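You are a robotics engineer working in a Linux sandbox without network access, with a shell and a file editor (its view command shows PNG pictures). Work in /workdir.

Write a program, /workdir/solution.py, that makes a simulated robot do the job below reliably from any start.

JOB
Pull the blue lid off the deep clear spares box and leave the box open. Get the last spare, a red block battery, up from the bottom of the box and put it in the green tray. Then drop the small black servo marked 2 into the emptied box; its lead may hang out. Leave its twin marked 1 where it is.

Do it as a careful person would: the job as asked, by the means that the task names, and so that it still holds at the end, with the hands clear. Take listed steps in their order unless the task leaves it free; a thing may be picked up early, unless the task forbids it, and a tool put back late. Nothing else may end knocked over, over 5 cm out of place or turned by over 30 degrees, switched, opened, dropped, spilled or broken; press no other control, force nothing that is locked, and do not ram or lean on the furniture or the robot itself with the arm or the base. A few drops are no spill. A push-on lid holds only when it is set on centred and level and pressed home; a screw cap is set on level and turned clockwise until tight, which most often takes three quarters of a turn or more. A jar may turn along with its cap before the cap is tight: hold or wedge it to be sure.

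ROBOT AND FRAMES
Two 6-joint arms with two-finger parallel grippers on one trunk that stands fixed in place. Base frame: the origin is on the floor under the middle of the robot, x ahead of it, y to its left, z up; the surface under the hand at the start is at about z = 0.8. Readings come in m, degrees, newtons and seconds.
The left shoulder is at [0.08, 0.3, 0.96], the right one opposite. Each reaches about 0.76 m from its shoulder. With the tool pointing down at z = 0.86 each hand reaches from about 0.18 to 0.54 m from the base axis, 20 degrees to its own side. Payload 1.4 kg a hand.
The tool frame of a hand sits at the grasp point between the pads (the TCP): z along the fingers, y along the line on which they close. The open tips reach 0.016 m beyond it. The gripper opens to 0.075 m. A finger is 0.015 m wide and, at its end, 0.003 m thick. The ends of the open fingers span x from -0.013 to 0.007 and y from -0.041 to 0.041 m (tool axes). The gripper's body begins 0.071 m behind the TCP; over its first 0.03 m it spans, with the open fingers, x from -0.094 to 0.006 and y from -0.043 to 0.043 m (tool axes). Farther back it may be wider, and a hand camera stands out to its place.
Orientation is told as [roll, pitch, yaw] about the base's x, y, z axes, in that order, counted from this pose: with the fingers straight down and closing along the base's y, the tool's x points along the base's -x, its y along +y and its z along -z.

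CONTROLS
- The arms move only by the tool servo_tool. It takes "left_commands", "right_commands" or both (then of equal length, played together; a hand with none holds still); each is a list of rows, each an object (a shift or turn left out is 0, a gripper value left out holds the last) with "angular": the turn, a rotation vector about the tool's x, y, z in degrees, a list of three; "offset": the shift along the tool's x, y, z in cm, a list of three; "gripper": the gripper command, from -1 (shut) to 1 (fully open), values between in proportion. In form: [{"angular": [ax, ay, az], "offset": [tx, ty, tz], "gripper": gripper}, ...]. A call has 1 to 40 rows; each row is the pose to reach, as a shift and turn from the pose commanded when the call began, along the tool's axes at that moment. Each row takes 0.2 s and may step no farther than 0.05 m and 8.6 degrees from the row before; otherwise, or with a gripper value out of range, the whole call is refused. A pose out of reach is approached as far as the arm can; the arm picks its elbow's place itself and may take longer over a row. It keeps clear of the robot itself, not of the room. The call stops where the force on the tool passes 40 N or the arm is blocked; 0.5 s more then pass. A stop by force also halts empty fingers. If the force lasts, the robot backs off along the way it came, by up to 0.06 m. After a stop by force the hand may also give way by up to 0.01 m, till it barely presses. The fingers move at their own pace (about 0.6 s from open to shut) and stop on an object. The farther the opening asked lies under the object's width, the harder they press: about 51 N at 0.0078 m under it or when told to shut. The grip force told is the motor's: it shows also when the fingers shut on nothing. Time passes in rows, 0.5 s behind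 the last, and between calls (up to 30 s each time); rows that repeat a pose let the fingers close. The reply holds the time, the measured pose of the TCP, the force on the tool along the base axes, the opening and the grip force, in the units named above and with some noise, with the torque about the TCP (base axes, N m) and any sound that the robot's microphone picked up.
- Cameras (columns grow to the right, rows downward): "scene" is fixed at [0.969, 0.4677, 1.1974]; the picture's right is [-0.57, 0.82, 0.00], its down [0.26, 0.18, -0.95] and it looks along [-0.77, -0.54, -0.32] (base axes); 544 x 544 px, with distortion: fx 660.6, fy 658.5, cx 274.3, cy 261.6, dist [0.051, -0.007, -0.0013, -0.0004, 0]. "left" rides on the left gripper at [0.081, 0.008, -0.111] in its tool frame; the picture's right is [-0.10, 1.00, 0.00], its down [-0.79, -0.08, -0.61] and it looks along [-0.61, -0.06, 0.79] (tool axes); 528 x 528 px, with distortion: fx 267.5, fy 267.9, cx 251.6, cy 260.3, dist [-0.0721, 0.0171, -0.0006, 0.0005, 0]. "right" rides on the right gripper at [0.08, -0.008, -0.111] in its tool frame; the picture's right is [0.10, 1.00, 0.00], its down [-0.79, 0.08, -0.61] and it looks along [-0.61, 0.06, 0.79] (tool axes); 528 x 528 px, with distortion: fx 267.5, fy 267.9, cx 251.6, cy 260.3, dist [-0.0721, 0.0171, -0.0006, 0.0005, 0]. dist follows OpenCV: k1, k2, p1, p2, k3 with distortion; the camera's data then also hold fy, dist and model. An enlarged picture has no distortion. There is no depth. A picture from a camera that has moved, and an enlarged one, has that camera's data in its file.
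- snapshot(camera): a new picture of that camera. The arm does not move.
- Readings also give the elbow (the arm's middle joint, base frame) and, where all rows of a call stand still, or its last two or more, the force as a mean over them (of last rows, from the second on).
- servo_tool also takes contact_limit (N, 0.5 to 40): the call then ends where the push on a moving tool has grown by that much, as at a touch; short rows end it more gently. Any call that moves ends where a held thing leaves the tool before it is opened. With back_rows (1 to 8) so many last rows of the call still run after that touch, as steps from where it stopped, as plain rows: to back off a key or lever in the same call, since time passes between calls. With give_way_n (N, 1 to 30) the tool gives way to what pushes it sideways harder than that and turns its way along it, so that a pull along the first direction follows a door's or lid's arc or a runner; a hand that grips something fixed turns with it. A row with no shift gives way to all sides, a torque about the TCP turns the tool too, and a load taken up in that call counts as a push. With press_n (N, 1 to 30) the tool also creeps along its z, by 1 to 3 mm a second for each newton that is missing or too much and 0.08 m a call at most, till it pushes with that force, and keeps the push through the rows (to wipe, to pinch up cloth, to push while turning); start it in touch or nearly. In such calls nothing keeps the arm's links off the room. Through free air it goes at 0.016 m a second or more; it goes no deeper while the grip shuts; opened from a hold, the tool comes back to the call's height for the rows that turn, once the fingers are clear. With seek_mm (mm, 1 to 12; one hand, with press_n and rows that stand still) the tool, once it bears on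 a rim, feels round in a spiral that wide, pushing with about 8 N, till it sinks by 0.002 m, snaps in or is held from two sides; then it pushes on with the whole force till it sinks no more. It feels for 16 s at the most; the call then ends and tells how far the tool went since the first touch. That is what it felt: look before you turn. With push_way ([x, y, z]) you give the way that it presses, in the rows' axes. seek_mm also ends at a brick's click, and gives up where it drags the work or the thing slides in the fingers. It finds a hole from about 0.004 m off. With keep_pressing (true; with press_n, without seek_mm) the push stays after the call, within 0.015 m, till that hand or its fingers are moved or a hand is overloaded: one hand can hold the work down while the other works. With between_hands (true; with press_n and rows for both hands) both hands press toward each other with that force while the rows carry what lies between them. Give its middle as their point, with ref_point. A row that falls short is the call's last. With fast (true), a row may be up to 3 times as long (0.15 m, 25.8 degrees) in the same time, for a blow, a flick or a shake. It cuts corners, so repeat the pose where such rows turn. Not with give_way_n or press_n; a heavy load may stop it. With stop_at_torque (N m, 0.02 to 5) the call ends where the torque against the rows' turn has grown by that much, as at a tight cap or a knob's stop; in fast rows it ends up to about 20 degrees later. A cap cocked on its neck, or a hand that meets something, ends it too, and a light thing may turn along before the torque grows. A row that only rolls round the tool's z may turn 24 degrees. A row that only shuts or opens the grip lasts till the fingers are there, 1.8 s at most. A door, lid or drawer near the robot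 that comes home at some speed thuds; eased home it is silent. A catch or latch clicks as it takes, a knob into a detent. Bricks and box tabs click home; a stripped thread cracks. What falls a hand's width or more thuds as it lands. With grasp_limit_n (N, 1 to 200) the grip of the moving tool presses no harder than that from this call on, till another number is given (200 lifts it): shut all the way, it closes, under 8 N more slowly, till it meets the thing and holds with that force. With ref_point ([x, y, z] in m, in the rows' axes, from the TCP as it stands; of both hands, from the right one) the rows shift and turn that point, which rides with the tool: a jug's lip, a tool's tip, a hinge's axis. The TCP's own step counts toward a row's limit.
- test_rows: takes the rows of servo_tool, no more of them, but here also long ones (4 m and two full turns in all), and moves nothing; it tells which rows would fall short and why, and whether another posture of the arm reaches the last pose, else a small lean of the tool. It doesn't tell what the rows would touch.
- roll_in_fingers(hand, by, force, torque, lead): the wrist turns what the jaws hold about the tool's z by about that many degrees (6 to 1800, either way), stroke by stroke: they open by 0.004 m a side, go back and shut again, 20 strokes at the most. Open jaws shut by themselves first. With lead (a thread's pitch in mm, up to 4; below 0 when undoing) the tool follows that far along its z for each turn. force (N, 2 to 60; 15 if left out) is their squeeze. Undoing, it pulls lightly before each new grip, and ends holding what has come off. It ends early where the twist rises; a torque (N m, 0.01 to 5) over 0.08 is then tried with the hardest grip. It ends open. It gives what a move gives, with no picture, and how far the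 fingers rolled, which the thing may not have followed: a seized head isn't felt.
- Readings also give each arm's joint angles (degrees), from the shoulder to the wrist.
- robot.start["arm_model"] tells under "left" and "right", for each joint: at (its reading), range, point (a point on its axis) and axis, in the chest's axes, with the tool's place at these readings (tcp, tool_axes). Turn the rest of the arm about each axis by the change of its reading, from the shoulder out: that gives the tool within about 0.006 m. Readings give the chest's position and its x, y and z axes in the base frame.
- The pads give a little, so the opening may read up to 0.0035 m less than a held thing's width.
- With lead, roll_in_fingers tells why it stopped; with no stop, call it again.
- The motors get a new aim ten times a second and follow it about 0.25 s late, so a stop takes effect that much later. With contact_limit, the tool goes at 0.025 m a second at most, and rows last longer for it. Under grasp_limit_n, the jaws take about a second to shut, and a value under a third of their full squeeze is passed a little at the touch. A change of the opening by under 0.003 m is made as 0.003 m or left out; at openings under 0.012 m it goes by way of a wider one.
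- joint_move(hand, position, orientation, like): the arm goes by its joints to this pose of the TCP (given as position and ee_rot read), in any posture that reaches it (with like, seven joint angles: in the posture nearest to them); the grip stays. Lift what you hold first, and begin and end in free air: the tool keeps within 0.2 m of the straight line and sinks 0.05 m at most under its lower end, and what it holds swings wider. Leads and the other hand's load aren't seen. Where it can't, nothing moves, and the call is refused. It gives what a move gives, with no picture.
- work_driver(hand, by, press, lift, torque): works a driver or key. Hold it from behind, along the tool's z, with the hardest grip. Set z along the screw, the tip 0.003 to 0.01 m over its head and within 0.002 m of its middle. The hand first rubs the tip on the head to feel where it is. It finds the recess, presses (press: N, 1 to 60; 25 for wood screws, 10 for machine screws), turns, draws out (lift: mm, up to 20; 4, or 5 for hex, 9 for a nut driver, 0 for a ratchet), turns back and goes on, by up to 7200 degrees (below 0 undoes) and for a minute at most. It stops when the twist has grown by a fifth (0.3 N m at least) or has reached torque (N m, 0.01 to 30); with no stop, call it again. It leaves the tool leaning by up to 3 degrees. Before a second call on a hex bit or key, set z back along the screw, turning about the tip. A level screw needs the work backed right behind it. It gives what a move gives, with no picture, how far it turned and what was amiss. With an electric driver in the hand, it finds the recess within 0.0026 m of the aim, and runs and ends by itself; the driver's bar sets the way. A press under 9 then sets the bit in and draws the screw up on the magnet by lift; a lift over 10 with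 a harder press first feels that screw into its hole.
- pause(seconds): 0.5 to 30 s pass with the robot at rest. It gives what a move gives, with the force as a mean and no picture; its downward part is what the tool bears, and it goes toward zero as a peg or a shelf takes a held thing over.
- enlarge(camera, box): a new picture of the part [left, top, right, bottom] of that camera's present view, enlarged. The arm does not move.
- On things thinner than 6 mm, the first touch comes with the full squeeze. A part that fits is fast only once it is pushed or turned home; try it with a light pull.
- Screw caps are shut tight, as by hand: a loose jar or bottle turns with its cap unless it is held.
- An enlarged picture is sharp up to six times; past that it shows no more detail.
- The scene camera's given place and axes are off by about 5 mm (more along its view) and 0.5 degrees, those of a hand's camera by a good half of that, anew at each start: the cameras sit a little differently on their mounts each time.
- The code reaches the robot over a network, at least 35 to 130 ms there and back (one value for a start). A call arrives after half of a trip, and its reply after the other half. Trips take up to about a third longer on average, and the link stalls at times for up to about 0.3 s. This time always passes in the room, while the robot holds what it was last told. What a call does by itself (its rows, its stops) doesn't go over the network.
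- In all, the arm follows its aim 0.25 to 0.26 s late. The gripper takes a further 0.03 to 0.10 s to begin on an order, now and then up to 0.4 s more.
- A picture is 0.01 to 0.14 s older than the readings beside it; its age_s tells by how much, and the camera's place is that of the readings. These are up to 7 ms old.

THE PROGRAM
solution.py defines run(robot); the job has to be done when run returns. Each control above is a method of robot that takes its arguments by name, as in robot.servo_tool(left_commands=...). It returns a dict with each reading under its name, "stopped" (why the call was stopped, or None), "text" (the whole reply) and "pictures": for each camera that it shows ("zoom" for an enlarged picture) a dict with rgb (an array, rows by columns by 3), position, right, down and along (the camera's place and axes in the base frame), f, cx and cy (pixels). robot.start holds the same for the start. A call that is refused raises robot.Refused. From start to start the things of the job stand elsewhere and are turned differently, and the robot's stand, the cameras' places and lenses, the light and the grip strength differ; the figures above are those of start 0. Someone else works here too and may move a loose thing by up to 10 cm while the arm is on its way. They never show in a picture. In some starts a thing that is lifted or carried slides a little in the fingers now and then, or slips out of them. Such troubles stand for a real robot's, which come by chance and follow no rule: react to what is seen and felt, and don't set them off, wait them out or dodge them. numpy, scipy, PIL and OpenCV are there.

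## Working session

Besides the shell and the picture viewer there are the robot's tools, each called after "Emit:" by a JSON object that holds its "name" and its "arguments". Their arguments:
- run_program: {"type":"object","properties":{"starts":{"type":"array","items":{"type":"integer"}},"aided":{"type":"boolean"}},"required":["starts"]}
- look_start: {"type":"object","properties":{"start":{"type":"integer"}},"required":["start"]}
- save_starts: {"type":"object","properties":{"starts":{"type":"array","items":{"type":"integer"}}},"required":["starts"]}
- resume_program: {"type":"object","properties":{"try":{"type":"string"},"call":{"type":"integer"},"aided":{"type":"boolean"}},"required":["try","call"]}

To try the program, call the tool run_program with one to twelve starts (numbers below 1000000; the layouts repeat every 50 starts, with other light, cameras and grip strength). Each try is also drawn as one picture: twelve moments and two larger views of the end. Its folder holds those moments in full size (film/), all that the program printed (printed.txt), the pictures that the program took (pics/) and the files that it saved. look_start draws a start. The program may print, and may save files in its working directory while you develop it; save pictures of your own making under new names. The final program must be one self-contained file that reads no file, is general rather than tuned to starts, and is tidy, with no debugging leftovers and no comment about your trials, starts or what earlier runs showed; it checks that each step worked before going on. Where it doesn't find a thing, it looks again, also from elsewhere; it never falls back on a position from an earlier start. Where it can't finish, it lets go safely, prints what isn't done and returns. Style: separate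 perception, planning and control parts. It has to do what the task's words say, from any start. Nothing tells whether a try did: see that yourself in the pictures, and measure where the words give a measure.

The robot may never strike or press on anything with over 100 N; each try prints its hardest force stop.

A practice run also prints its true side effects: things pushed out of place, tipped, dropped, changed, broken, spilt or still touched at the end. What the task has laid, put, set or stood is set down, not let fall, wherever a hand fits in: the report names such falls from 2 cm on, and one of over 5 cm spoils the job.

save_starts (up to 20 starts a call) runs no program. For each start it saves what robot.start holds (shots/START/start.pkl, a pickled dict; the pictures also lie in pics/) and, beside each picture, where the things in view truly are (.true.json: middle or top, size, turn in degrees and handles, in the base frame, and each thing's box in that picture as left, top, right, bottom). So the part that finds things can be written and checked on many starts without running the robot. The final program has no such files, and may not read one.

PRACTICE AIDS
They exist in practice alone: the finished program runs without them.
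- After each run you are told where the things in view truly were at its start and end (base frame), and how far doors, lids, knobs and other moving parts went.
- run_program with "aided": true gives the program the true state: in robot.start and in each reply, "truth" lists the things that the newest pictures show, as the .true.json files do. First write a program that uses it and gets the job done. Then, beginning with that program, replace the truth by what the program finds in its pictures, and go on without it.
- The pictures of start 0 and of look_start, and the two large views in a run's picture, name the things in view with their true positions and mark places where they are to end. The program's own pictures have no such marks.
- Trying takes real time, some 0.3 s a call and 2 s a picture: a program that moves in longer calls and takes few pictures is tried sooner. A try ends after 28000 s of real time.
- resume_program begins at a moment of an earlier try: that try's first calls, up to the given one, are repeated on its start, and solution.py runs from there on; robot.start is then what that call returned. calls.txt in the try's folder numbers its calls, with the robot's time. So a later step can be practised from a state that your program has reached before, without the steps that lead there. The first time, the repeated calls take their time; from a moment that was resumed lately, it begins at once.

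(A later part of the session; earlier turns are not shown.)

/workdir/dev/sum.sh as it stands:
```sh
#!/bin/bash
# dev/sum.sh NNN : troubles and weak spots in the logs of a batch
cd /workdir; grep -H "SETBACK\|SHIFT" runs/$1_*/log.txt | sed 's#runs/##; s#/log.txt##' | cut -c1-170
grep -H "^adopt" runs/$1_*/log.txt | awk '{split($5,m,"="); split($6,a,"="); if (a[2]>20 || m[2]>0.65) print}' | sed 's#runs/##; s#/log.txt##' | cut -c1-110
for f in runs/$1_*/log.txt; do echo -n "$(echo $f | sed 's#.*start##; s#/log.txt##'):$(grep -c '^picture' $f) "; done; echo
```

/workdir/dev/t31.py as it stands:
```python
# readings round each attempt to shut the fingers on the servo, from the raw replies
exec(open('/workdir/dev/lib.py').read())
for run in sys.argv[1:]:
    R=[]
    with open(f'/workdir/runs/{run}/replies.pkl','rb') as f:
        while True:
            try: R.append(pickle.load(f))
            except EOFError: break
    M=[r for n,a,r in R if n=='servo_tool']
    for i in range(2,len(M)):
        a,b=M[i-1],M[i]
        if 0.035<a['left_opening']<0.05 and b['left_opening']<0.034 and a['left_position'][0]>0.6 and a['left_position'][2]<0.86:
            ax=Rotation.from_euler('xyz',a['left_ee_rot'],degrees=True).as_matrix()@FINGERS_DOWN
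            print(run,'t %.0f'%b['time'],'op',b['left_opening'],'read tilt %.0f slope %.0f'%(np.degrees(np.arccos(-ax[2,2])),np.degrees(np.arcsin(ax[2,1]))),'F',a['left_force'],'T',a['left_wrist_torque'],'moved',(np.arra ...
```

Emit:
{"name": "run_program", "arguments": {"starts": [2102,2110,2122,2138,2140,2145,2108,2119,2146,2116]}}

```text
start 2102: the program ran to its end; ended at 329 s after 192 calls; force stops 0; side effects: none; picture: runs/048_start2102/film.png
truly, at the start (base frame, m): spares box middle [0.48, -0.15, 0.83], turned -90.0 degrees; block battery middle [0.48, -0.18, 0.828], turned -90.0 degrees; passed parts tray top [0.405, 0.061, 0.803], turned -113.0 degrees; number two micro servo middle [0.735, 0.048, 0.806], turned -39.0 degrees; lid middle [0.48, -0.15, 0.859], turned -90.0 degrees; passed parts tray middle [0.405, 0.061, 0.811], turned -113.0 degrees; brass standoff middle [0.647, 0.333, 0.802], turned -50.0 degrees; wire offcut middle [0.65, -0.361, 0.801], turned -80.0 degrees; small nylon gear middle [0.68, 0.27, 0.804], turned -90.0 degrees; splitter board middle [0.665, -0.175, 0.804], turned -102.0 degrees; servo holder middle [0.685, 0.41, 0.808], turned -90.0 degrees; power bank middle [0.661, 0.087, 0.807], turned -84.0 degrees; splitter board middle [0.74, -0.25, 0.804], turned -82.0 degrees; cable tie middle [0.666, -0.035, 0.802], turned 91.0 degrees; battery pack middle [0.685, 0.55, 0.829], turned -80.0 degrees; big speed controller middle [0.735, 0.129, 0.805], turned -63.0 degrees
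truly, at the end (base frame, m): spares box middle [0.479, -0.13, 0.83], turned -90.0 degrees; block battery middle [0.408, 0.063, 0.828], turned -40.0 degrees; passed parts tray top [0.405, 0.061, 0.803], turned -113.0 degrees; number two micro servo middle [0.487, -0.119, 0.811], turned 8.0 degrees; lid middle [0.547, 0.234, 0.808], turned -60.0 degrees; servo lead middle [0.51, -0.17, 0.84]; brass standoff middle [0.647, 0.333, 0.802], turned -50.0 degrees; wire offcut middle [0.65, -0.361, 0.801], turned -80.0 degrees; servo holder middle [0.685, 0.41, 0.808], turned -90.0 degrees; passed parts tray middle [0.405, 0.061, 0.811], turned -113.0 degrees; number two servo shaft middle [0.49, -0.102, 0.809], turned to 20.0 degrees (shut -90.0, open 90.0); battery pack middle [0.685, 0.55, 0.829], turned -80.0 degrees; small nylon gear middle [0.68, 0.27, 0.804], turned -90.0 degrees; battery pack middle [0.658, 0.608, 0.807], turned -104.0 degrees; number two servo plug middle [0.569, -0.134, 0.807], turned 17.0 degrees; soldering iron middle [0.773, -0.48, 0.84], turned -90.0 degrees
truly, parts that move: number two servo shaft turns from -90 (shut) to 90 (open) degrees: 20 at the start, 20 to 20 on the way, 20 at the end; big controller brake switch slides from 0 (shut) to 2 (open) mm: 0 at the start, 0 to 0 on the way, 0 at the end; number one servo shaft turns from -90 (shut) to 90 (open) degrees: -35 at the start, -35 to -35 on the way, -35 at the end
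Setback: stopped in row 1 (left hand): the held thing left the tool; the commanded pose is now the measured one.
The job is done.

start 2110: the program ran to its end; ended at 251 s after 143 calls; force stops 0; side effects: none; picture: runs/048_start2110/film.png
truly, at the start (base frame, m): spares box middle [0.48, -0.15, 0.83], turned -90.0 degrees; block battery middle [0.48, -0.18, 0.828], turned -90.0 degrees; passed parts tray top [0.423, 0.121, 0.803], turned 97.0 degrees; number two micro servo middle [0.735, 0.048, 0.806], turned -39.0 degrees; lid middle [0.48, -0.15, 0.859], turned -90.0 degrees; passed parts tray middle [0.423, 0.121, 0.811], turned 97.0 degrees; brass standoff middle [0.647, 0.333, 0.802], turned -50.0 degrees; wire offcut middle [0.65, -0.361, 0.801], turned -80.0 degrees; small nylon gear middle [0.68, 0.27, 0.804], turned -90.0 degrees; splitter board middle [0.665, -0.175, 0.804], turned -102.0 degrees; wire offcut middle [0.685, -0.381, 0.801], turned -30.0 degrees; servo holder middle [0.685, 0.41, 0.808], turned -90.0 degrees; power bank middle [0.661, 0.087, 0.807], turned -84.0 degrees; splitter board middle [0.74, -0.25, 0.804], turned -82.0 degrees; cable tie middle [0.666, -0.035, 0.802], turned 91.0 degrees; battery pack middle [0.685, 0.55, 0.829], turned -80.0 degrees
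truly, at the end (base frame, m): spares box middle [0.479, -0.141, 0.83], turned -90.0 degrees; block battery middle [0.426, 0.121, 0.828], turned -43.0 degrees; passed parts tray top [0.423, 0.121, 0.803], turned 97.0 degrees; number two micro servo middle [0.478, -0.131, 0.813], turned -8.0 degrees; lid middle [0.571, 0.251, 0.808], turned -60.0 degrees; servo lead middle [0.499, -0.184, 0.846]; passed parts tray middle [0.423, 0.121, 0.811], turned 97.0 degrees; brass standoff middle [0.647, 0.333, 0.802], turned -50.0 degrees; wire offcut middle [0.65, -0.361, 0.801], turned -80.0 degrees; servo holder middle [0.685, 0.41, 0.808], turned -90.0 degrees; number two servo shaft middle [0.485, -0.117, 0.808], turned to 20.0 degrees (shut -90.0, open 90.0); number two servo plug middle [0.565, -0.156, 0.807], turned 6.0 degrees; small nylon gear middle [0.68, 0.27, 0.804], turned -90.0 degrees; wire offcut middle [0.685, -0.381, 0.801], turned -30.0 degrees
truly, parts that move: number two servo shaft turns from -90 (shut) to 90 (open) degrees: 20 at the start, 20 to 20 on the way, 20 at the end; big controller brake switch slides from 0 (shut) to 2 (open) mm: 0 at the start, 0 to 0 on the way, 0 at the end; number one servo shaft turns from -90 (shut) to 90 (open) degrees: -35 at the start, -35 to -35 on the way, -35 at the end
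The job is done.

start 2122: the program ran to its end; ended at 262 s after 147 calls; force stops 0; side effects: none; picture: runs/048_start2122/film.png
truly, at the start (base frame, m): spares box middle [0.48, -0.15, 0.83], turned -90.0 degrees; block battery middle [0.48, -0.18, 0.828], turned -90.0 degrees; passed parts tray top [0.454, 0.046, 0.803], turned -86.0 degrees; number two micro servo middle [0.735, 0.048, 0.806], turned -39.0 degrees; lid middle [0.48, -0.15, 0.859], turned -90.0 degrees; brass standoff middle [0.647, 0.333, 0.802], turned -50.0 degrees; passed parts tray middle [0.454, 0.046, 0.811], turned -86.0 degrees; small nylon gear middle [0.68, 0.27, 0.804], turned -90.0 degrees; splitter board middle [0.665, -0.175, 0.804], turned -102.0 degrees; servo holder middle [0.685, 0.41, 0.808], turned -90.0 degrees; power bank middle [0.661, 0.087, 0.807], turned -84.0 degrees; splitter board middle [0.74, -0.25, 0.804], turned -82.0 degrees; cable tie middle [0.666, -0.035, 0.802], turned 91.0 degrees; battery pack middle [0.685, 0.55, 0.829], turned -80.0 degrees; big speed controller middle [0.735, 0.129, 0.805], turned -63.0 degrees; motor wire middle [0.721, 0.089, 0.803]
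truly, at the end (base frame, m): spares box middle [0.476, -0.139, 0.83], turned -90.0 degrees; block battery middle [0.451, 0.045, 0.828], turned -140.0 degrees; passed parts tray top [0.454, 0.046, 0.803], turned -86.0 degrees; number two micro servo middle [0.48, -0.131, 0.813], turned -13.0 degrees; servo lead middle [0.483, -0.199, 0.846]; lid middle [0.57, 0.258, 0.808], turned -60.0 degrees; number two servo plug middle [0.552, -0.209, 0.805], turned -22.0 degrees; brass standoff middle [0.647, 0.333, 0.802], turned -50.0 degrees; number two servo shaft middle [0.489, -0.118, 0.808], turned to 20.0 degrees (shut -90.0, open 90.0); servo holder middle [0.685, 0.41, 0.808], turned -90.0 degrees; small nylon gear middle [0.68, 0.27, 0.804], turned -90.0 degrees; passed parts tray middle [0.454, 0.046, 0.811], turned -86.0 degrees; soldering iron middle [0.773, -0.48, 0.84], turned -90.0 degrees
truly, parts that move: number two servo shaft turns from -90 (shut) to 90 (open) degrees: 20 at the start, 20 to 20 on the way, 20 at the end; big controller brake switch slides from 0 (shut) to 2 (open) mm: 0 at the start, 0 to 0 on the way, 0 at the end; number one servo shaft turns from -90 (shut) to 90 (open) degrees: -35 at the start, -35 to -35 on the way, -35 at the end
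The job is done.

start 2138: the program ran to its end; ended at 255 s after 147 calls; force stops 0; side effects: none; picture: runs/048_start2138/film.png
truly, at the start (base frame, m): spares box middle [0.48, -0.15, 0.83], turned -90.0 degrees; block battery middle [0.48, -0.18, 0.828], turned -90.0 degrees; passed parts tray top [0.454, 0.115, 0.803], turned -143.0 degrees; number two micro servo middle [0.735, 0.048, 0.806], turned -39.0 degrees; lid middle [0.48, -0.15, 0.859], turned -90.0 degrees; passed parts tray middle [0.454, 0.115, 0.811], turned -143.0 degrees; brass standoff middle [0.647, 0.333, 0.802], turned -50.0 degrees; wire offcut middle [0.65, -0.361, 0.801], turned -80.0 degrees; small nylon gear middle [0.68, 0.27, 0.804], turned -90.0 degrees; splitter board middle [0.665, -0.175, 0.804], turned -102.0 degrees; servo holder middle [0.685, 0.41, 0.808], turned -90.0 degrees; power bank middle [0.661, 0.087, 0.807], turned -84.0 degrees; splitter board middle [0.74, -0.25, 0.804], turned -82.0 degrees; cable tie middle [0.666, -0.035, 0.802], turned 91.0 degrees; battery pack middle [0.685, 0.55, 0.829], turned -80.0 degrees; big speed controller middle [0.735, 0.129, 0.805], turned -63.0 degrees
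truly, at the end (base frame, m): spares box middle [0.48, -0.14, 0.83], turned -91.0 degrees; block battery middle [0.456, 0.118, 0.828], turned -44.0 degrees; number two micro servo middle [0.481, -0.135, 0.813], turned -15.0 degrees; lid middle [0.567, 0.293, 0.808], turned -60.0 degrees; servo lead middle [0.495, -0.194, 0.847]; passed parts tray middle [0.454, 0.115, 0.811], turned -143.0 degrees; brass standoff middle [0.647, 0.333, 0.802], turned -50.0 degrees; servo holder middle [0.685, 0.41, 0.808], turned -90.0 degrees; number two servo plug middle [0.565, -0.182, 0.806], turned -8.0 degrees; number two servo shaft middle [0.49, -0.122, 0.808], turned to 20.0 degrees (shut -90.0, open 90.0); small nylon gear middle [0.68, 0.27, 0.804], turned -90.0 degrees
truly, parts that move: number two servo shaft turns from -90 (shut) to 90 (open) degrees: 20 at the start, 20 to 20 on the way, 20 at the end; sweep button slides from 0 (shut) to 2 (open) mm: -0 at the start, -0 to -0 on the way, -0 at the end; pulse knob turns from 0 (shut) to 270 (open) degrees: 67.5 at the start, 67.5 to 67.5 on the way, 67.5 at the end; big controller brake switch slides from 0 (shut) to 2 (open) mm: 0 at the start, 0 to 0 on the way, 0 at the end; number one servo shaft turns from -90 (shut) to 90 (open) degrees: -35 at the start, -35 to -35 on the way, -35 at the end
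The job is done.

start 2140: the program ran to its end; ended at 255 s after 143 calls; force stops 0; side effects: none; picture: runs/048_start2140/film.png
truly, at the start (base frame, m): spares box middle [0.48, -0.15, 0.83], turned -90.0 degrees; block battery middle [0.48, -0.18, 0.828], turned -90.0 degrees; passed parts tray top [0.432, 0.134, 0.803], turned -124.0 degrees; number two micro servo middle [0.735, 0.048, 0.806], turned -39.0 degrees; lid middle [0.48, -0.15, 0.859], turned -90.0 degrees; passed parts tray middle [0.432, 0.134, 0.811], turned -124.0 degrees; brass standoff middle [0.647, 0.333, 0.802], turned -50.0 degrees; small nylon gear middle [0.68, 0.27, 0.804], turned -90.0 degrees; splitter board middle [0.665, -0.175, 0.804], turned -102.0 degrees; wire offcut middle [0.685, -0.381, 0.801], turned -30.0 degrees; power bank middle [0.661, 0.087, 0.807], turned -84.0 degrees; splitter board middle [0.74, -0.25, 0.804], turned -82.0 degrees; cable tie middle [0.666, -0.035, 0.802], turned 91.0 degrees; battery pack middle [0.685, 0.55, 0.829], turned -80.0 degrees; big speed controller middle [0.735, 0.129, 0.805], turned -63.0 degrees; motor wire middle [0.721, 0.089, 0.803]
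truly, at the end (base frame, m): spares box middle [0.477, -0.138, 0.83], turned -90.0 degrees; block battery middle [0.434, 0.139, 0.828], turned -51.0 degrees; passed parts tray top [0.432, 0.134, 0.803], turned -124.0 degrees; number two micro servo middle [0.479, -0.122, 0.814], turned -21.0 degrees; servo lead middle [0.492, -0.175, 0.85]; lid middle [0.576, 0.279, 0.808], turned -60.0 degrees; passed parts tray middle [0.432, 0.134, 0.811], turned -124.0 degrees; brass standoff middle [0.647, 0.333, 0.802], turned -50.0 degrees; number two servo plug middle [0.561, -0.161, 0.807], turned -5.0 degrees; number two servo shaft middle [0.49, -0.11, 0.807], turned to 20.0 degrees (shut -90.0, open 90.0); wire offcut middle [0.685, -0.381, 0.801], turned -30.0 degrees; small nylon gear middle [0.68, 0.27, 0.804], turned -90.0 degrees; soldering iron middle [0.773, -0.48, 0.84], turned -90.0 degrees; splitter board middle [0.665, -0.175, 0.804], turned -102.0 degrees
truly, parts that move: number two servo shaft turns from -90 (shut) to 90 (open) degrees: 20 at the start, 20 to 20 on the way, 20 at the end; pulse knob turns from 0 (shut) to 270 (open) degrees: 67.5 at the start, 67.5 to 67.5 on the way, 67.5 at the end; big controller brake switch slides from 0 (shut) to 2 (open) mm: 0 at the start, 0 to 0 on the way, 0 at the end; number one servo shaft turns from -90 (shut) to 90 (open) degrees: -35 at the start, -35 to -35 on the way, -35 at the end
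The job is done.

start 2145: the program ran to its end; ended at 255 s after 142 calls; force stops 0; side effects: none; picture: runs/048_start2145/film.png
truly, at the start (base frame, m): spares box middle [0.48, -0.15, 0.83], turned -90.0 degrees; block battery middle [0.48, -0.18, 0.828], turned -90.0 degrees; passed parts tray top [0.489, 0.065, 0.803], turned -169.0 degrees; number two micro servo middle [0.735, 0.048, 0.806], turned -39.0 degrees; lid middle [0.48, -0.15, 0.859], turned -90.0 degrees; passed parts tray middle [0.489, 0.065, 0.811], turned -169.0 degrees; brass standoff middle [0.647, 0.333, 0.802], turned -50.0 degrees; small nylon gear middle [0.68, 0.27, 0.804], turned -90.0 degrees; splitter board middle [0.665, -0.175, 0.804], turned -102.0 degrees; servo holder middle [0.685, 0.41, 0.808], turned -90.0 degrees; power bank middle [0.661, 0.087, 0.807], turned -84.0 degrees; splitter board middle [0.74, -0.25, 0.804], turned -82.0 degrees; cable tie middle [0.666, -0.035, 0.802], turned 91.0 degrees; big speed controller middle [0.735, 0.129, 0.805], turned -63.0 degrees; battery pack middle [0.685, 0.55, 0.829], turned -80.0 degrees; motor wire middle [0.721, 0.089, 0.803]
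truly, at the end (base frame, m): spares box middle [0.48, -0.141, 0.83], turned -90.0 degrees; block battery middle [0.486, 0.066, 0.828], turned -142.0 degrees; passed parts tray top [0.489, 0.065, 0.803], turned -169.0 degrees; number two micro servo middle [0.486, -0.13, 0.813], turned -12.0 degrees; lid middle [0.496, 0.285, 0.808], turned -60.0 degrees; servo lead middle [0.5, -0.187, 0.844]; brass standoff middle [0.647, 0.333, 0.802], turned -50.0 degrees; servo holder middle [0.685, 0.41, 0.808], turned -90.0 degrees; small nylon gear middle [0.68, 0.27, 0.804], turned -90.0 degrees; number two servo shaft middle [0.495, -0.116, 0.808], turned to 20.0 degrees (shut -90.0, open 90.0); passed parts tray middle [0.489, 0.065, 0.811], turned -169.0 degrees; number two servo plug middle [0.569, -0.168, 0.807], turned 1.0 degrees; soldering iron middle [0.773, -0.48, 0.84], turned -90.0 degrees
truly, parts that move: number two servo shaft turns from -90 (shut) to 90 (open) degrees: 20 at the start, 20 to 20 on the way, 20 at the end; big controller brake switch slides from 0 (shut) to 2 (open) mm: 0 at the start, 0 to 0 on the way, 0 at the end; number one servo shaft turns from -90 (shut) to 90 (open) degrees: -35 at the start, -35 to -35 on the way, -35 at the end
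The job is done.

start 2108: the program ran to its end; ended at 271 s after 147 calls; force stops 0; side effects: none; picture: runs/048_start2108/film.png
truly, at the start (base frame, m): spares box middle [0.48, -0.1, 0.83], turned -90.0 degrees; block battery middle [0.48, -0.13, 0.828], turned -90.0 degrees; passed parts tray top [0.486, 0.127, 0.803], turned -99.0 degrees; number two micro servo middle [0.735, 0.098, 0.806], turned -39.0 degrees; passed parts tray middle [0.486, 0.127, 0.811], turned -99.0 degrees; lid middle [0.48, -0.1, 0.859], turned -90.0 degrees; wire offcut middle [0.65, -0.311, 0.801], turned -80.0 degrees; brass standoff middle [0.647, 0.383, 0.802], turned -50.0 degrees; small nylon gear middle [0.68, 0.32, 0.804], turned -90.0 degrees; power bank middle [0.661, 0.137, 0.807], turned -84.0 degrees; splitter board middle [0.665, -0.125, 0.804], turned -102.0 degrees; splitter board middle [0.74, -0.2, 0.804], turned -82.0 degrees; big speed controller middle [0.735, 0.179, 0.805], turned -63.0 degrees; motor wire middle [0.721, 0.139, 0.803]; motor wire middle [0.727, 0.141, 0.804]; capacitor wire middle [0.736, 0.156, 0.803]
truly, at the end (base frame, m): spares box middle [0.479, -0.092, 0.83], turned -89.0 degrees; block battery middle [0.483, 0.123, 0.828], turned -147.0 degrees; passed parts tray top [0.486, 0.127, 0.803], turned -99.0 degrees; number two micro servo middle [0.484, -0.081, 0.812], turned 4.0 degrees; lid middle [0.566, 0.344, 0.808], turned -60.0 degrees; servo lead middle [0.511, -0.145, 0.842]; brass standoff middle [0.647, 0.383, 0.802], turned -50.0 degrees; passed parts tray middle [0.486, 0.127, 0.811], turned -99.0 degrees; wire offcut middle [0.65, -0.311, 0.801], turned -80.0 degrees; small nylon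 gear middle [0.68, 0.32, 0.804], turned -90.0 degrees; number two servo plug middle [0.581, -0.125, 0.806], turned 1.0 degrees; number two servo shaft middle [0.489, -0.065, 0.808], turned to 20.0 degrees (shut -90.0, open 90.0); soldering iron middle [0.773, -0.43, 0.84], turned -90.0 degrees
truly, parts that move: number two servo shaft turns from -90 (shut) to 90 (open) degrees: 20 at the start, 20 to 20 on the way, 20 at the end; sweep button slides from 0 (shut) to 2 (open) mm: -0 at the start, -0 to -0 on the way, -0 at the end; big controller brake switch slides from 0 (shut) to 2 (open) mm: 0 at the start, 0 to 0 on the way, 0 at the end; number one servo shaft turns from -90 (shut) to 90 (open) degrees: -35 at the start, -35 to -35 on the way, -35 at the end
The job is done.

start 2119: the program ran to its end; ended at 323 s after 175 calls; force stops 0; side effects: none; picture: runs/048_start2119/film.png
truly, at the start (base frame, m): spares box middle [0.48, -0.1, 0.83], turned -90.0 degrees; block battery middle [0.48, -0.13, 0.828], turned -90.0 degrees; passed parts tray top [0.533, 0.184, 0.803], turned -84.0 degrees; number two micro servo middle [0.735, 0.098, 0.806], turned -39.0 degrees; passed parts tray middle [0.533, 0.184, 0.811], turned -84.0 degrees; lid middle [0.48, -0.1, 0.859], turned -90.0 degrees; wire offcut middle [0.65, -0.311, 0.801], turned -80.0 degrees; brass standoff middle [0.647, 0.383, 0.802], turned -50.0 degrees; small nylon gear middle [0.68, 0.32, 0.804], turned -90.0 degrees; power bank middle [0.661, 0.137, 0.807], turned -84.0 degrees; splitter board middle [0.665, -0.125, 0.804], turned -102.0 degrees; splitter board middle [0.74, -0.2, 0.804], turned -82.0 degrees; big speed controller middle [0.735,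 0.179, 0.805], turned -63.0 degrees; motor wire middle [0.721, 0.139, 0.803]; motor wire middle [0.727, 0.141, 0.804]; cable tie middle [0.666, 0.015, 0.802], turned 91.0 degrees
truly, at the end (base frame, m): spares box middle [0.479, -0.091, 0.83], turned -89.0 degrees; block battery middle [0.529, 0.185, 0.828], turned -132.0 degrees; passed parts tray top [0.533, 0.184, 0.803], turned -84.0 degrees; number two micro servo middle [0.483, -0.077, 0.812], turned 7.0 degrees; lid middle [0.485, 0.417, 0.808], turned -59.0 degrees; passed parts tray middle [0.533, 0.184, 0.811], turned -84.0 degrees; brass standoff middle [0.647, 0.383, 0.802], turned -50.0 degrees; servo lead middle [0.515, -0.139, 0.842]; wire offcut middle [0.65, -0.311, 0.801], turned -80.0 degrees; small nylon gear middle [0.68, 0.32, 0.804], turned -90.0 degrees; number two servo shaft middle [0.487, -0.061, 0.808], turned to 20.0 degrees (shut -90.0, open 90.0); number two servo plug middle [0.581, -0.111, 0.806], turned 7.0 degrees; soldering iron middle [0.773, -0.43, 0.84], turned -90.0 degrees
truly, parts that move: number two servo shaft turns from -90 (shut) to 90 (open) degrees: 20 at the start, 20 to 20 on the way, 20 at the end; sweep button slides from 0 (shut) to 2 (open) mm: -0 at the start, -0 to -0 on the way, -0 at the end; centre button slides from 0 (shut) to 2 (open) mm: -0 at the start, -0 to -0 on the way, -0 at the end; pulse knob turns from 0 (shut) to 270 (open) degrees: 67.5 at the start, 67.5 to 67.5 on the way, 67.5 at the end; tester power switch turns from 0 (shut) to 24 (open) degrees: -0 at the start, -0 to -0 on the way, -0 at the end; big controller brake switch slides from 0 (shut) to 2 (open) mm: 0 at the start, 0 to 0 on the way, -0 at the end; number one servo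 shaft turns from -90 (shut) to 90 (open) degrees: -35 at the start, -35 to -35 on the way, -35 at the end
Setback: stopped in row 8 (left hand): the held thing left the tool; the commanded pose is now the measured one.
The job is done.

start 2146: the program ran to its end; ended at 305 s after 167 calls; force stops 0; side effects: none; picture: runs/048_start2146/film.png
truly, at the start (base frame, m): spares box middle [0.48, -0.1, 0.83], turned -90.0 degrees; block battery middle [0.48, -0.13, 0.828], turned -90.0 degrees; passed parts tray top [0.439, 0.116, 0.803], turned 81.0 degrees; number two micro servo middle [0.735, 0.098, 0.806], turned -39.0 degrees; passed parts tray middle [0.439, 0.116, 0.811], turned 81.0 degrees; lid middle [0.48, -0.1, 0.859], turned -90.0 degrees; brass standoff middle [0.647, 0.383, 0.802], turned -50.0 degrees; small nylon gear middle [0.68, 0.32, 0.804], turned -90.0 degrees; power bank middle [0.661, 0.137, 0.807], turned -84.0 degrees; splitter board middle [0.665, -0.125, 0.804], turned -102.0 degrees; splitter board middle [0.74, -0.2, 0.804], turned -82.0 degrees; big speed controller middle [0.735, 0.179, 0.805], turned -63.0 degrees; motor wire middle [0.721, 0.139, 0.803]; capacitor wire middle [0.733, 0.156, 0.802]; motor wire middle [0.727, 0.141, 0.804]; capacitor wire middle [0.736, 0.156, 0.803]
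truly, at the end (base frame, m): spares box middle [0.479, -0.089, 0.83], turned -89.0 degrees; block battery middle [0.439, 0.117, 0.828], turned -148.0 degrees; passed parts tray top [0.439, 0.116, 0.803], turned 81.0 degrees; number two micro servo middle [0.481, -0.089, 0.812], turned 0.0 degrees; lid middle [0.561, 0.308, 0.808], turned -60.0 degrees; servo lead middle [0.507, -0.145, 0.832]; passed parts tray middle [0.439, 0.116, 0.811], turned 81.0 degrees; brass standoff middle [0.647, 0.383, 0.802], turned -50.0 degrees; number two servo shaft middle [0.486, -0.074, 0.808], turned to 20.0 degrees (shut -90.0, open 90.0); small nylon gear middle [0.68, 0.32, 0.804], turned -90.0 degrees; number two servo plug middle [0.567, -0.098, 0.802], turned 17.0 degrees; soldering iron middle [0.773, -0.43, 0.84], turned -90.0 degrees
truly, parts that move: number two servo shaft turns from -90 (shut) to 90 (open) degrees: 20 at the start, 20 to 20 on the way, 20 at the end; big controller brake switch slides from 0 (shut) to 2 (open) mm: 0 at the start, 0 to 0 on the way, 0 at the end; number one servo shaft turns from -90 (shut) to 90 (open) degrees: -35 at the start, -35 to -35 on the way, -35 at the end
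Setback: the fingers have not got round the box.
The job is done.

start 2116: the program ran to its end; ended at 300 s after 170 calls; force stops 0; side effects: none; picture: runs/048_start2116/film.png
truly, at the start (base frame, m): spares box middle [0.43, -0.2, 0.83], turned -90.0 degrees; block battery middle [0.43, -0.23, 0.828], turned -90.0 degrees; passed parts tray top [0.461, 0.08, 0.803], turned 166.0 degrees; number two micro servo middle [0.685, -0.002, 0.806], turned -39.0 degrees; lid middle [0.43, -0.2, 0.859], turned -90.0 degrees; brass standoff middle [0.597, 0.283, 0.802], turned -50.0 degrees; passed parts tray middle [0.461, 0.08, 0.811], turned 166.0 degrees; servo holder middle [0.635, 0.36, 0.808], turned -90.0 degrees; small nylon gear middle [0.63, 0.22, 0.804], turned -90.0 degrees; battery pack middle [0.635, 0.5, 0.829], turned -80.0 degrees; splitter board middle [0.615, -0.225, 0.804], turned -102.0 degrees; battery pack middle [0.608, 0.558, 0.807], turned -104.0 degrees; power bank middle [0.611, 0.037, 0.807], turned -84.0 degrees; big speed controller middle [0.685, 0.079, 0.805], turned -63.0 degrees; sweep button middle [0.766, 0.315, 0.83], slid to -0.0 (shut 0.0, open 0.002); centre button middle [0.766, 0.355, 0.83], slid to -0.0 (shut 0.0, open 0.002)
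truly, at the end (base frame, m): spares box middle [0.426, -0.191, 0.83], turned -88.0 degrees; block battery middle [0.462, 0.085, 0.828], turned -50.0 degrees; passed parts tray top [0.461, 0.08, 0.803], turned 166.0 degrees; number two micro servo middle [0.431, -0.173, 0.814], turned -26.0 degrees; servo lead middle [0.439, -0.222, 0.853]; lid middle [0.482, 0.282, 0.808], turned -60.0 degrees; number two servo plug middle [0.507, -0.209, 0.807], turned -6.0 degrees; wire offcut middle [0.6, -0.411, 0.801], turned -80.0 degrees; number two servo shaft middle [0.442, -0.162, 0.807], turned to 20.6 degrees (shut -90.0, open 90.0); brass standoff middle [0.597, 0.283, 0.802], turned -50.0 degrees; battery pack middle [0.635, 0.5, 0.829], turned -80.0 degrees; battery pack middle [0.608, 0.558, 0.807], turned -104.0 degrees; servo holder middle [0.635, 0.36, 0.808], turned -90.0 degrees; splitter board middle [0.615, -0.225, 0.804], turned -102.0 degrees; passed parts tray middle [0.461, 0.08, 0.811], turned 166.0 degrees; small nylon gear middle [0.63, 0.22, 0.804], turned -90.0 degrees
truly, parts that move: sweep button slides from 0 (shut) to 2 (open) mm: -0 at the start, -0 to -0 on the way, -0 at the end; centre button slides from 0 (shut) to 2 (open) mm: -0 at the start, -0 to -0 on the way, -0 at the end; number two servo shaft turns from -90 (shut) to 90 (open) degrees: 20 at the start, 20 to 20.6 on the way, 20.6 at the end; big controller brake switch slides from 0 (shut) to 2 (open) mm: 0 at the start, 0 to 0 on the way, 0 at the end; number one servo shaft turns from -90 (shut) to 90 (open) degrees: -35 at the start, -35 to -35 on the way, -35 at the end
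Setback: stopped in row 5 (left hand): the held thing left the tool; the commanded pose is now the measured one.
The job is done.
```

```bash
cd /workdir && dev/sum.sh 048; python3 dev/t31.py $(cd runs; ls -d 048_*); for r in runs/048_*; do echo $r; grep "servo grasp left 0.038" $r/log.txt | cut -c1-150; done; for s in 2102 2119 2116; do echo == $s; grep -n -B4 -A3 "TROUBLE" runs/048_start$s/log.txt | cut -c1-190; done
```

```text
048_start2102:SETBACK stopped in row 1 (left hand): the held thing left the tool; the commanded pose is now the measured one
048_start2116:SETBACK stopped in row 5 (left hand): the held thing left the tool; the commanded pose is now the measured one
048_start2119:SETBACK stopped in row 8 (left hand): the held thing left the tool; the commanded pose is now the measured one
048_start2138:SHIFT lid [ 0.48  -0.154  0.851 89.319  0.066  0.011] -> [ 0.492 -0.146  0.851 90.205  0.087 -0.016]
048_start2145:SHIFT lid [ 0.478 -0.148  0.851 90.244  0.067  0.015] -> [ 0.487 -0.139  0.851 91.035  0.083  0.013]
048_start2146:SETBACK the fingers have not got round the box
048_start2138:adopt lid right True misfit=0.20 surprise=29.8 share=0.88 h=0.017 [ 0.4923 -0.1463  0.851  90.20
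048_start2138:adopt tray right True misfit=0.33 surprise=25.3 share=1.00 h=0.0215 [ 0.4702  0.1248  0.8003 38.
048_start2146:adopt box left True misfit=0.68 surprise=10.4 share=0.62 h=0.061 [ 0.4808 -0.0957  0.8001 89.717
2102:50 2108:43 2110:44 2116:54 2119:53 2122:43 2138:43 2140:43 2145:44 2146:49 
048_start2102 t 290 op 0.0274 read tilt 58 slope 10 F [-14.2, 3.7, 2.4] T [-0.04, -0.05, 0.04] moved [ 0.0002 -0.0004  0.0005]
048_start2108 t 230 op 0.0269 read tilt 55 slope 4 F [-8.1, 1.7, 2.4] T [0.01, 0.05, -0.05] moved [ 0.0011 -0.0005  0.0009]
048_start2110 t 213 op 0.0276 read tilt 58 slope 10 F [-5.6, 2.0, 1.9] T [0.08, 0.18, -0.04] moved [0.0004 0.     0.0004]
048_start2116 t 212 op 0.0272 read tilt 53 slope 5 F [2.4, -1.9, 0.0] T [0.05, 0.09, 0.07] moved [ 0.0017 -0.0013  0.0005]
048_start2119 t 231 op 0.0276 read tilt 57 slope 10 F [-4.3, 1.4, 2.3] T [0.02, 0.0, 0.02] moved [ 0.0006 -0.0003  0.0003]
048_start2119 t 283 op 0.0272 read tilt 50 slope 0 F [-2.6, 0.9, 2.4] T [-0.02, 0.06, -0.02] moved [-0.0001 -0.0002 -0.0001]
048_start2122 t 224 op 0.0273 read tilt 58 slope 4 F [-8.3, 2.9, 2.3] T [0.14, 0.19, 0.0] moved [ 0.0005 -0.0001  0.0005]
048_start2138 t 217 op 0.0272 read tilt 59 slope 12 F [5.2, -2.1, 1.6] T [0.11, 0.13, 0.08] moved [-0.0001  0.0003 -0.0008]
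048_start2140 t 218 op 0.0273 read tilt 59 slope 7 F [1.5, -0.7, 0.9] T [0.04, 0.06, 0.02] moved [ 0.     -0.0013 -0.0002]
048_start2145 t 218 op 0.0268 read tilt 60 slope 3 F [-5.3, 1.0, 1.4] T [0.0, 0.1, -0.01] moved [ 0.0012 -0.0001  0.0027]
048_start2146 t 264 op 0.0269 read tilt 55 slope 6 F [-3.1, 1.9, 1.3] T [0.03, 0.03, 0.04] moved [ 0.0004 -0.0002  0.0001]
runs/048_start2102
servo grasp left 0.038 cost 7.19 q [ 19.  79.  31.  14.  87. -12.] tip [-0.004  -0.      0.0078] closing [-0.15  0.98  0.15]
runs/048_start2108
servo grasp left 0.038 cost 6.03 q [ 15.  76.  35.  13.  78. -14.] tip [-0.004   0.      0.0057] closing [-0.13  0.99  0.09]
runs/048_start2110
servo grasp left 0.038 cost 7.31 q [ 19.  80.  28.  15.  87. -12.] tip [-0.004   0.      0.0078] closing [-0.15  0.98  0.15]
runs/048_start2116
servo grasp left 0.038 cost 6.13 q [ 24.  74.  39.  13.  79. -14.] tip [-0.004  -0.      0.0056] closing [0.03 1.   0.09]
servo grasp left 0.038 cost 4.49 q [ 32.  67.  45.  24.  80. -12.] tip [-0.004  -0.      0.0044] closing [0.04 1.   0.02]
runs/048_start2119
servo grasp left 0.038 cost 7.13 q [ 14.  75.  39.  11.  75. -24.] tip [-0.004   0.      0.0081] closing [0.02 0.98 0.2 ]
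servo grasp left 0.038 cost 8.84 q [17. 75. 34. 23. 94.  1.] tip [-0.0099 -0.001   0.0044] closing [-0.14  0.99  0.03]
runs/048_start2122
servo grasp left 0.038 cost 6.92 q [ 19.  78.  31.  14.  82. -15.] tip [-0.004  -0.      0.0077] closing [-0.09  0.99  0.15]
runs/048_start2138
servo grasp left 0.038 cost 7.63 q [ 19.  79.  31.  12.  83. -19.] tip [-0.004  -0.      0.0098] closing [-0.04  0.98  0.21]
runs/048_start2140
servo grasp left 0.038 cost 6.18 q [ 20.  78.  31.  15.  82. -11.] tip [-0.004   0.      0.0057] closing [-0.11  0.99  0.09]
runs/048_start2145
servo grasp left 0.038 cost 6.11 q [ 17.  77.  33.  14.  82. -11.] tip [-0.004  -0.      0.0057] closing [-0.12  0.99  0.09]
runs/048_start2146
servo grasp left 0.038 cost 6.59 q [ 16.  78.  33.  13.  78. -18.] tip [-0.004   0.      0.0077] closing [-0.09  0.99  0.15]
== 2102
92-84.0 l [ 0.4424 -0.1456  0.8847] F=[-6.5, 4.3, -3.4] op=0.0108 gf=57.7 q=[ 43.  52.  59.  32.  55. -38.]  
93-85.0 l [ 0.4422 -0.1447  0.8864] F=[-3.6, 3.8, -4.6] op=0.0108 gf=58.4 q=[ 43.  52.  57.  34.  56. -39.]  
94-86.0 l [ 0.4417 -0.1437  0.8879] F=[-4.4, 3.5, -5.0] op=0.0108 gf=57.6 q=[ 43.  52.  57.  35.  56. -39.]  
95-86.9 l [ 0.4431 -0.1441  0.8938] F=[-2.6, 2.4, -2.4] op=0.0022 gf=0.1 q=[ 43.  52.  56.  36.  56. -39.]  
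96:87.8 TROUBLE stopped in row 1 (left hand): the held thing left the tool; the commanded pose is now the measured one
97-90.8 l [ 0.4428 -0.143   0.9061] F=[-0.6, 0.1, -1.1] op=0.0 gf=39.1 q=[ 43.  52.  53.  39.  56. -39.]  
98-91.8 r [ 0.486  -0.1957  0.8176] F=[0.7, 0.1, -0.4] op=0.0737 gf=53.4 q=[-4. 50. 85. 51. 55. 87.]  
99-93.5 r [ 0.4859 -0.1957  0.8176] F=[-3.3, 0.3, 0.0] op=0.0749 gf=0.0 q=[-4. 50. 85. 51. 55. 87.]  
== 2119
202-adopt twin left True misfit=0.09 surprise=1.5 share=1.00 h=0.012 [  0.7945   0.1025   0.7999 -39.1398  -0.0067   0.0025]
203-226.7 l [0.7309 0.1073 0.8363] F=[-9.0, 2.9, 2.0] op=0.0384 gf=0.0 q=[ 14.  72.  41.  11.  74. -23.]  
204-228.8 l [0.7294 0.1077 0.8196] F=[-4.3, 1.4, 2.3] op=0.0384 gf=0.1 q=[ 14.  73.  43.   9.  74. -23.]  
205-230.8 l [0.73   0.1074 0.8199] F=[-4.8, 2.0, 1.6] op=0.0276 gf=52.2 q=[ 14.  73.  43.   9.  74. -23.]  
206:233.2 TROUBLE stopped in row 8 (left hand): the held thing left the tool; the commanded pose is now the measured one
207-SETBACK stopped in row 8 (left hand): the held thing left the tool; the commanded pose is now the measured one
208-236.7 l [0.7305 0.1089 0.8698] F=[-4.6, -0.3, -1.2] op=0.0 gf=39.2 q=[ 14.  70.  37.  17.  74. -23.]  
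209-238.8 l [0.7284 0.1103 0.9149] F=[-0.7, -0.1, -1.1] op=0.0 gf=40.1 q=[ 14.  69.  28.  26.  74. -23.]  
== 2116
201-211.7 l [0.6857 0.0039 0.817 ] F=[-3.7, 1.3, 2.9] op=0.0272 gf=55.0 q=[ 24.  73.  41.  12.  80. -13.]  
202-214.9 l [0.6774 0.0073 0.894 ] F=[0.3, -0.8, -2.6] op=0.0272 gf=55.0 q=[ 24.  69.  31.  29.  80. -13.]  
203-picture #40 ['left']
204-box drop cost 1.20 along 0.000 -0.008 fall 0.016 heading -60.0 tilt 40.0 room 0.0053
205:219.2 TROUBLE stopped in row 5 (left hand): the held thing left the tool; the commanded pose is now the measured one
206-SETBACK stopped in row 5 (left hand): the held thing left the tool; the commanded pose is now the measured one
207-222.5 l [ 0.5973 -0.0807  0.8978] F=[0.4, 0.1, 0.0] op=0.0 gf=42.6 q=[ 34.  66.  32.  36.  82. -11.]  
208-223.7 l [ 0.5964 -0.0798  0.9081] F=[2.4, -1.5, -1.2] op=0.0 gf=41.8 q=[ 34.  66.  30.  38.  82. -11.]  
```

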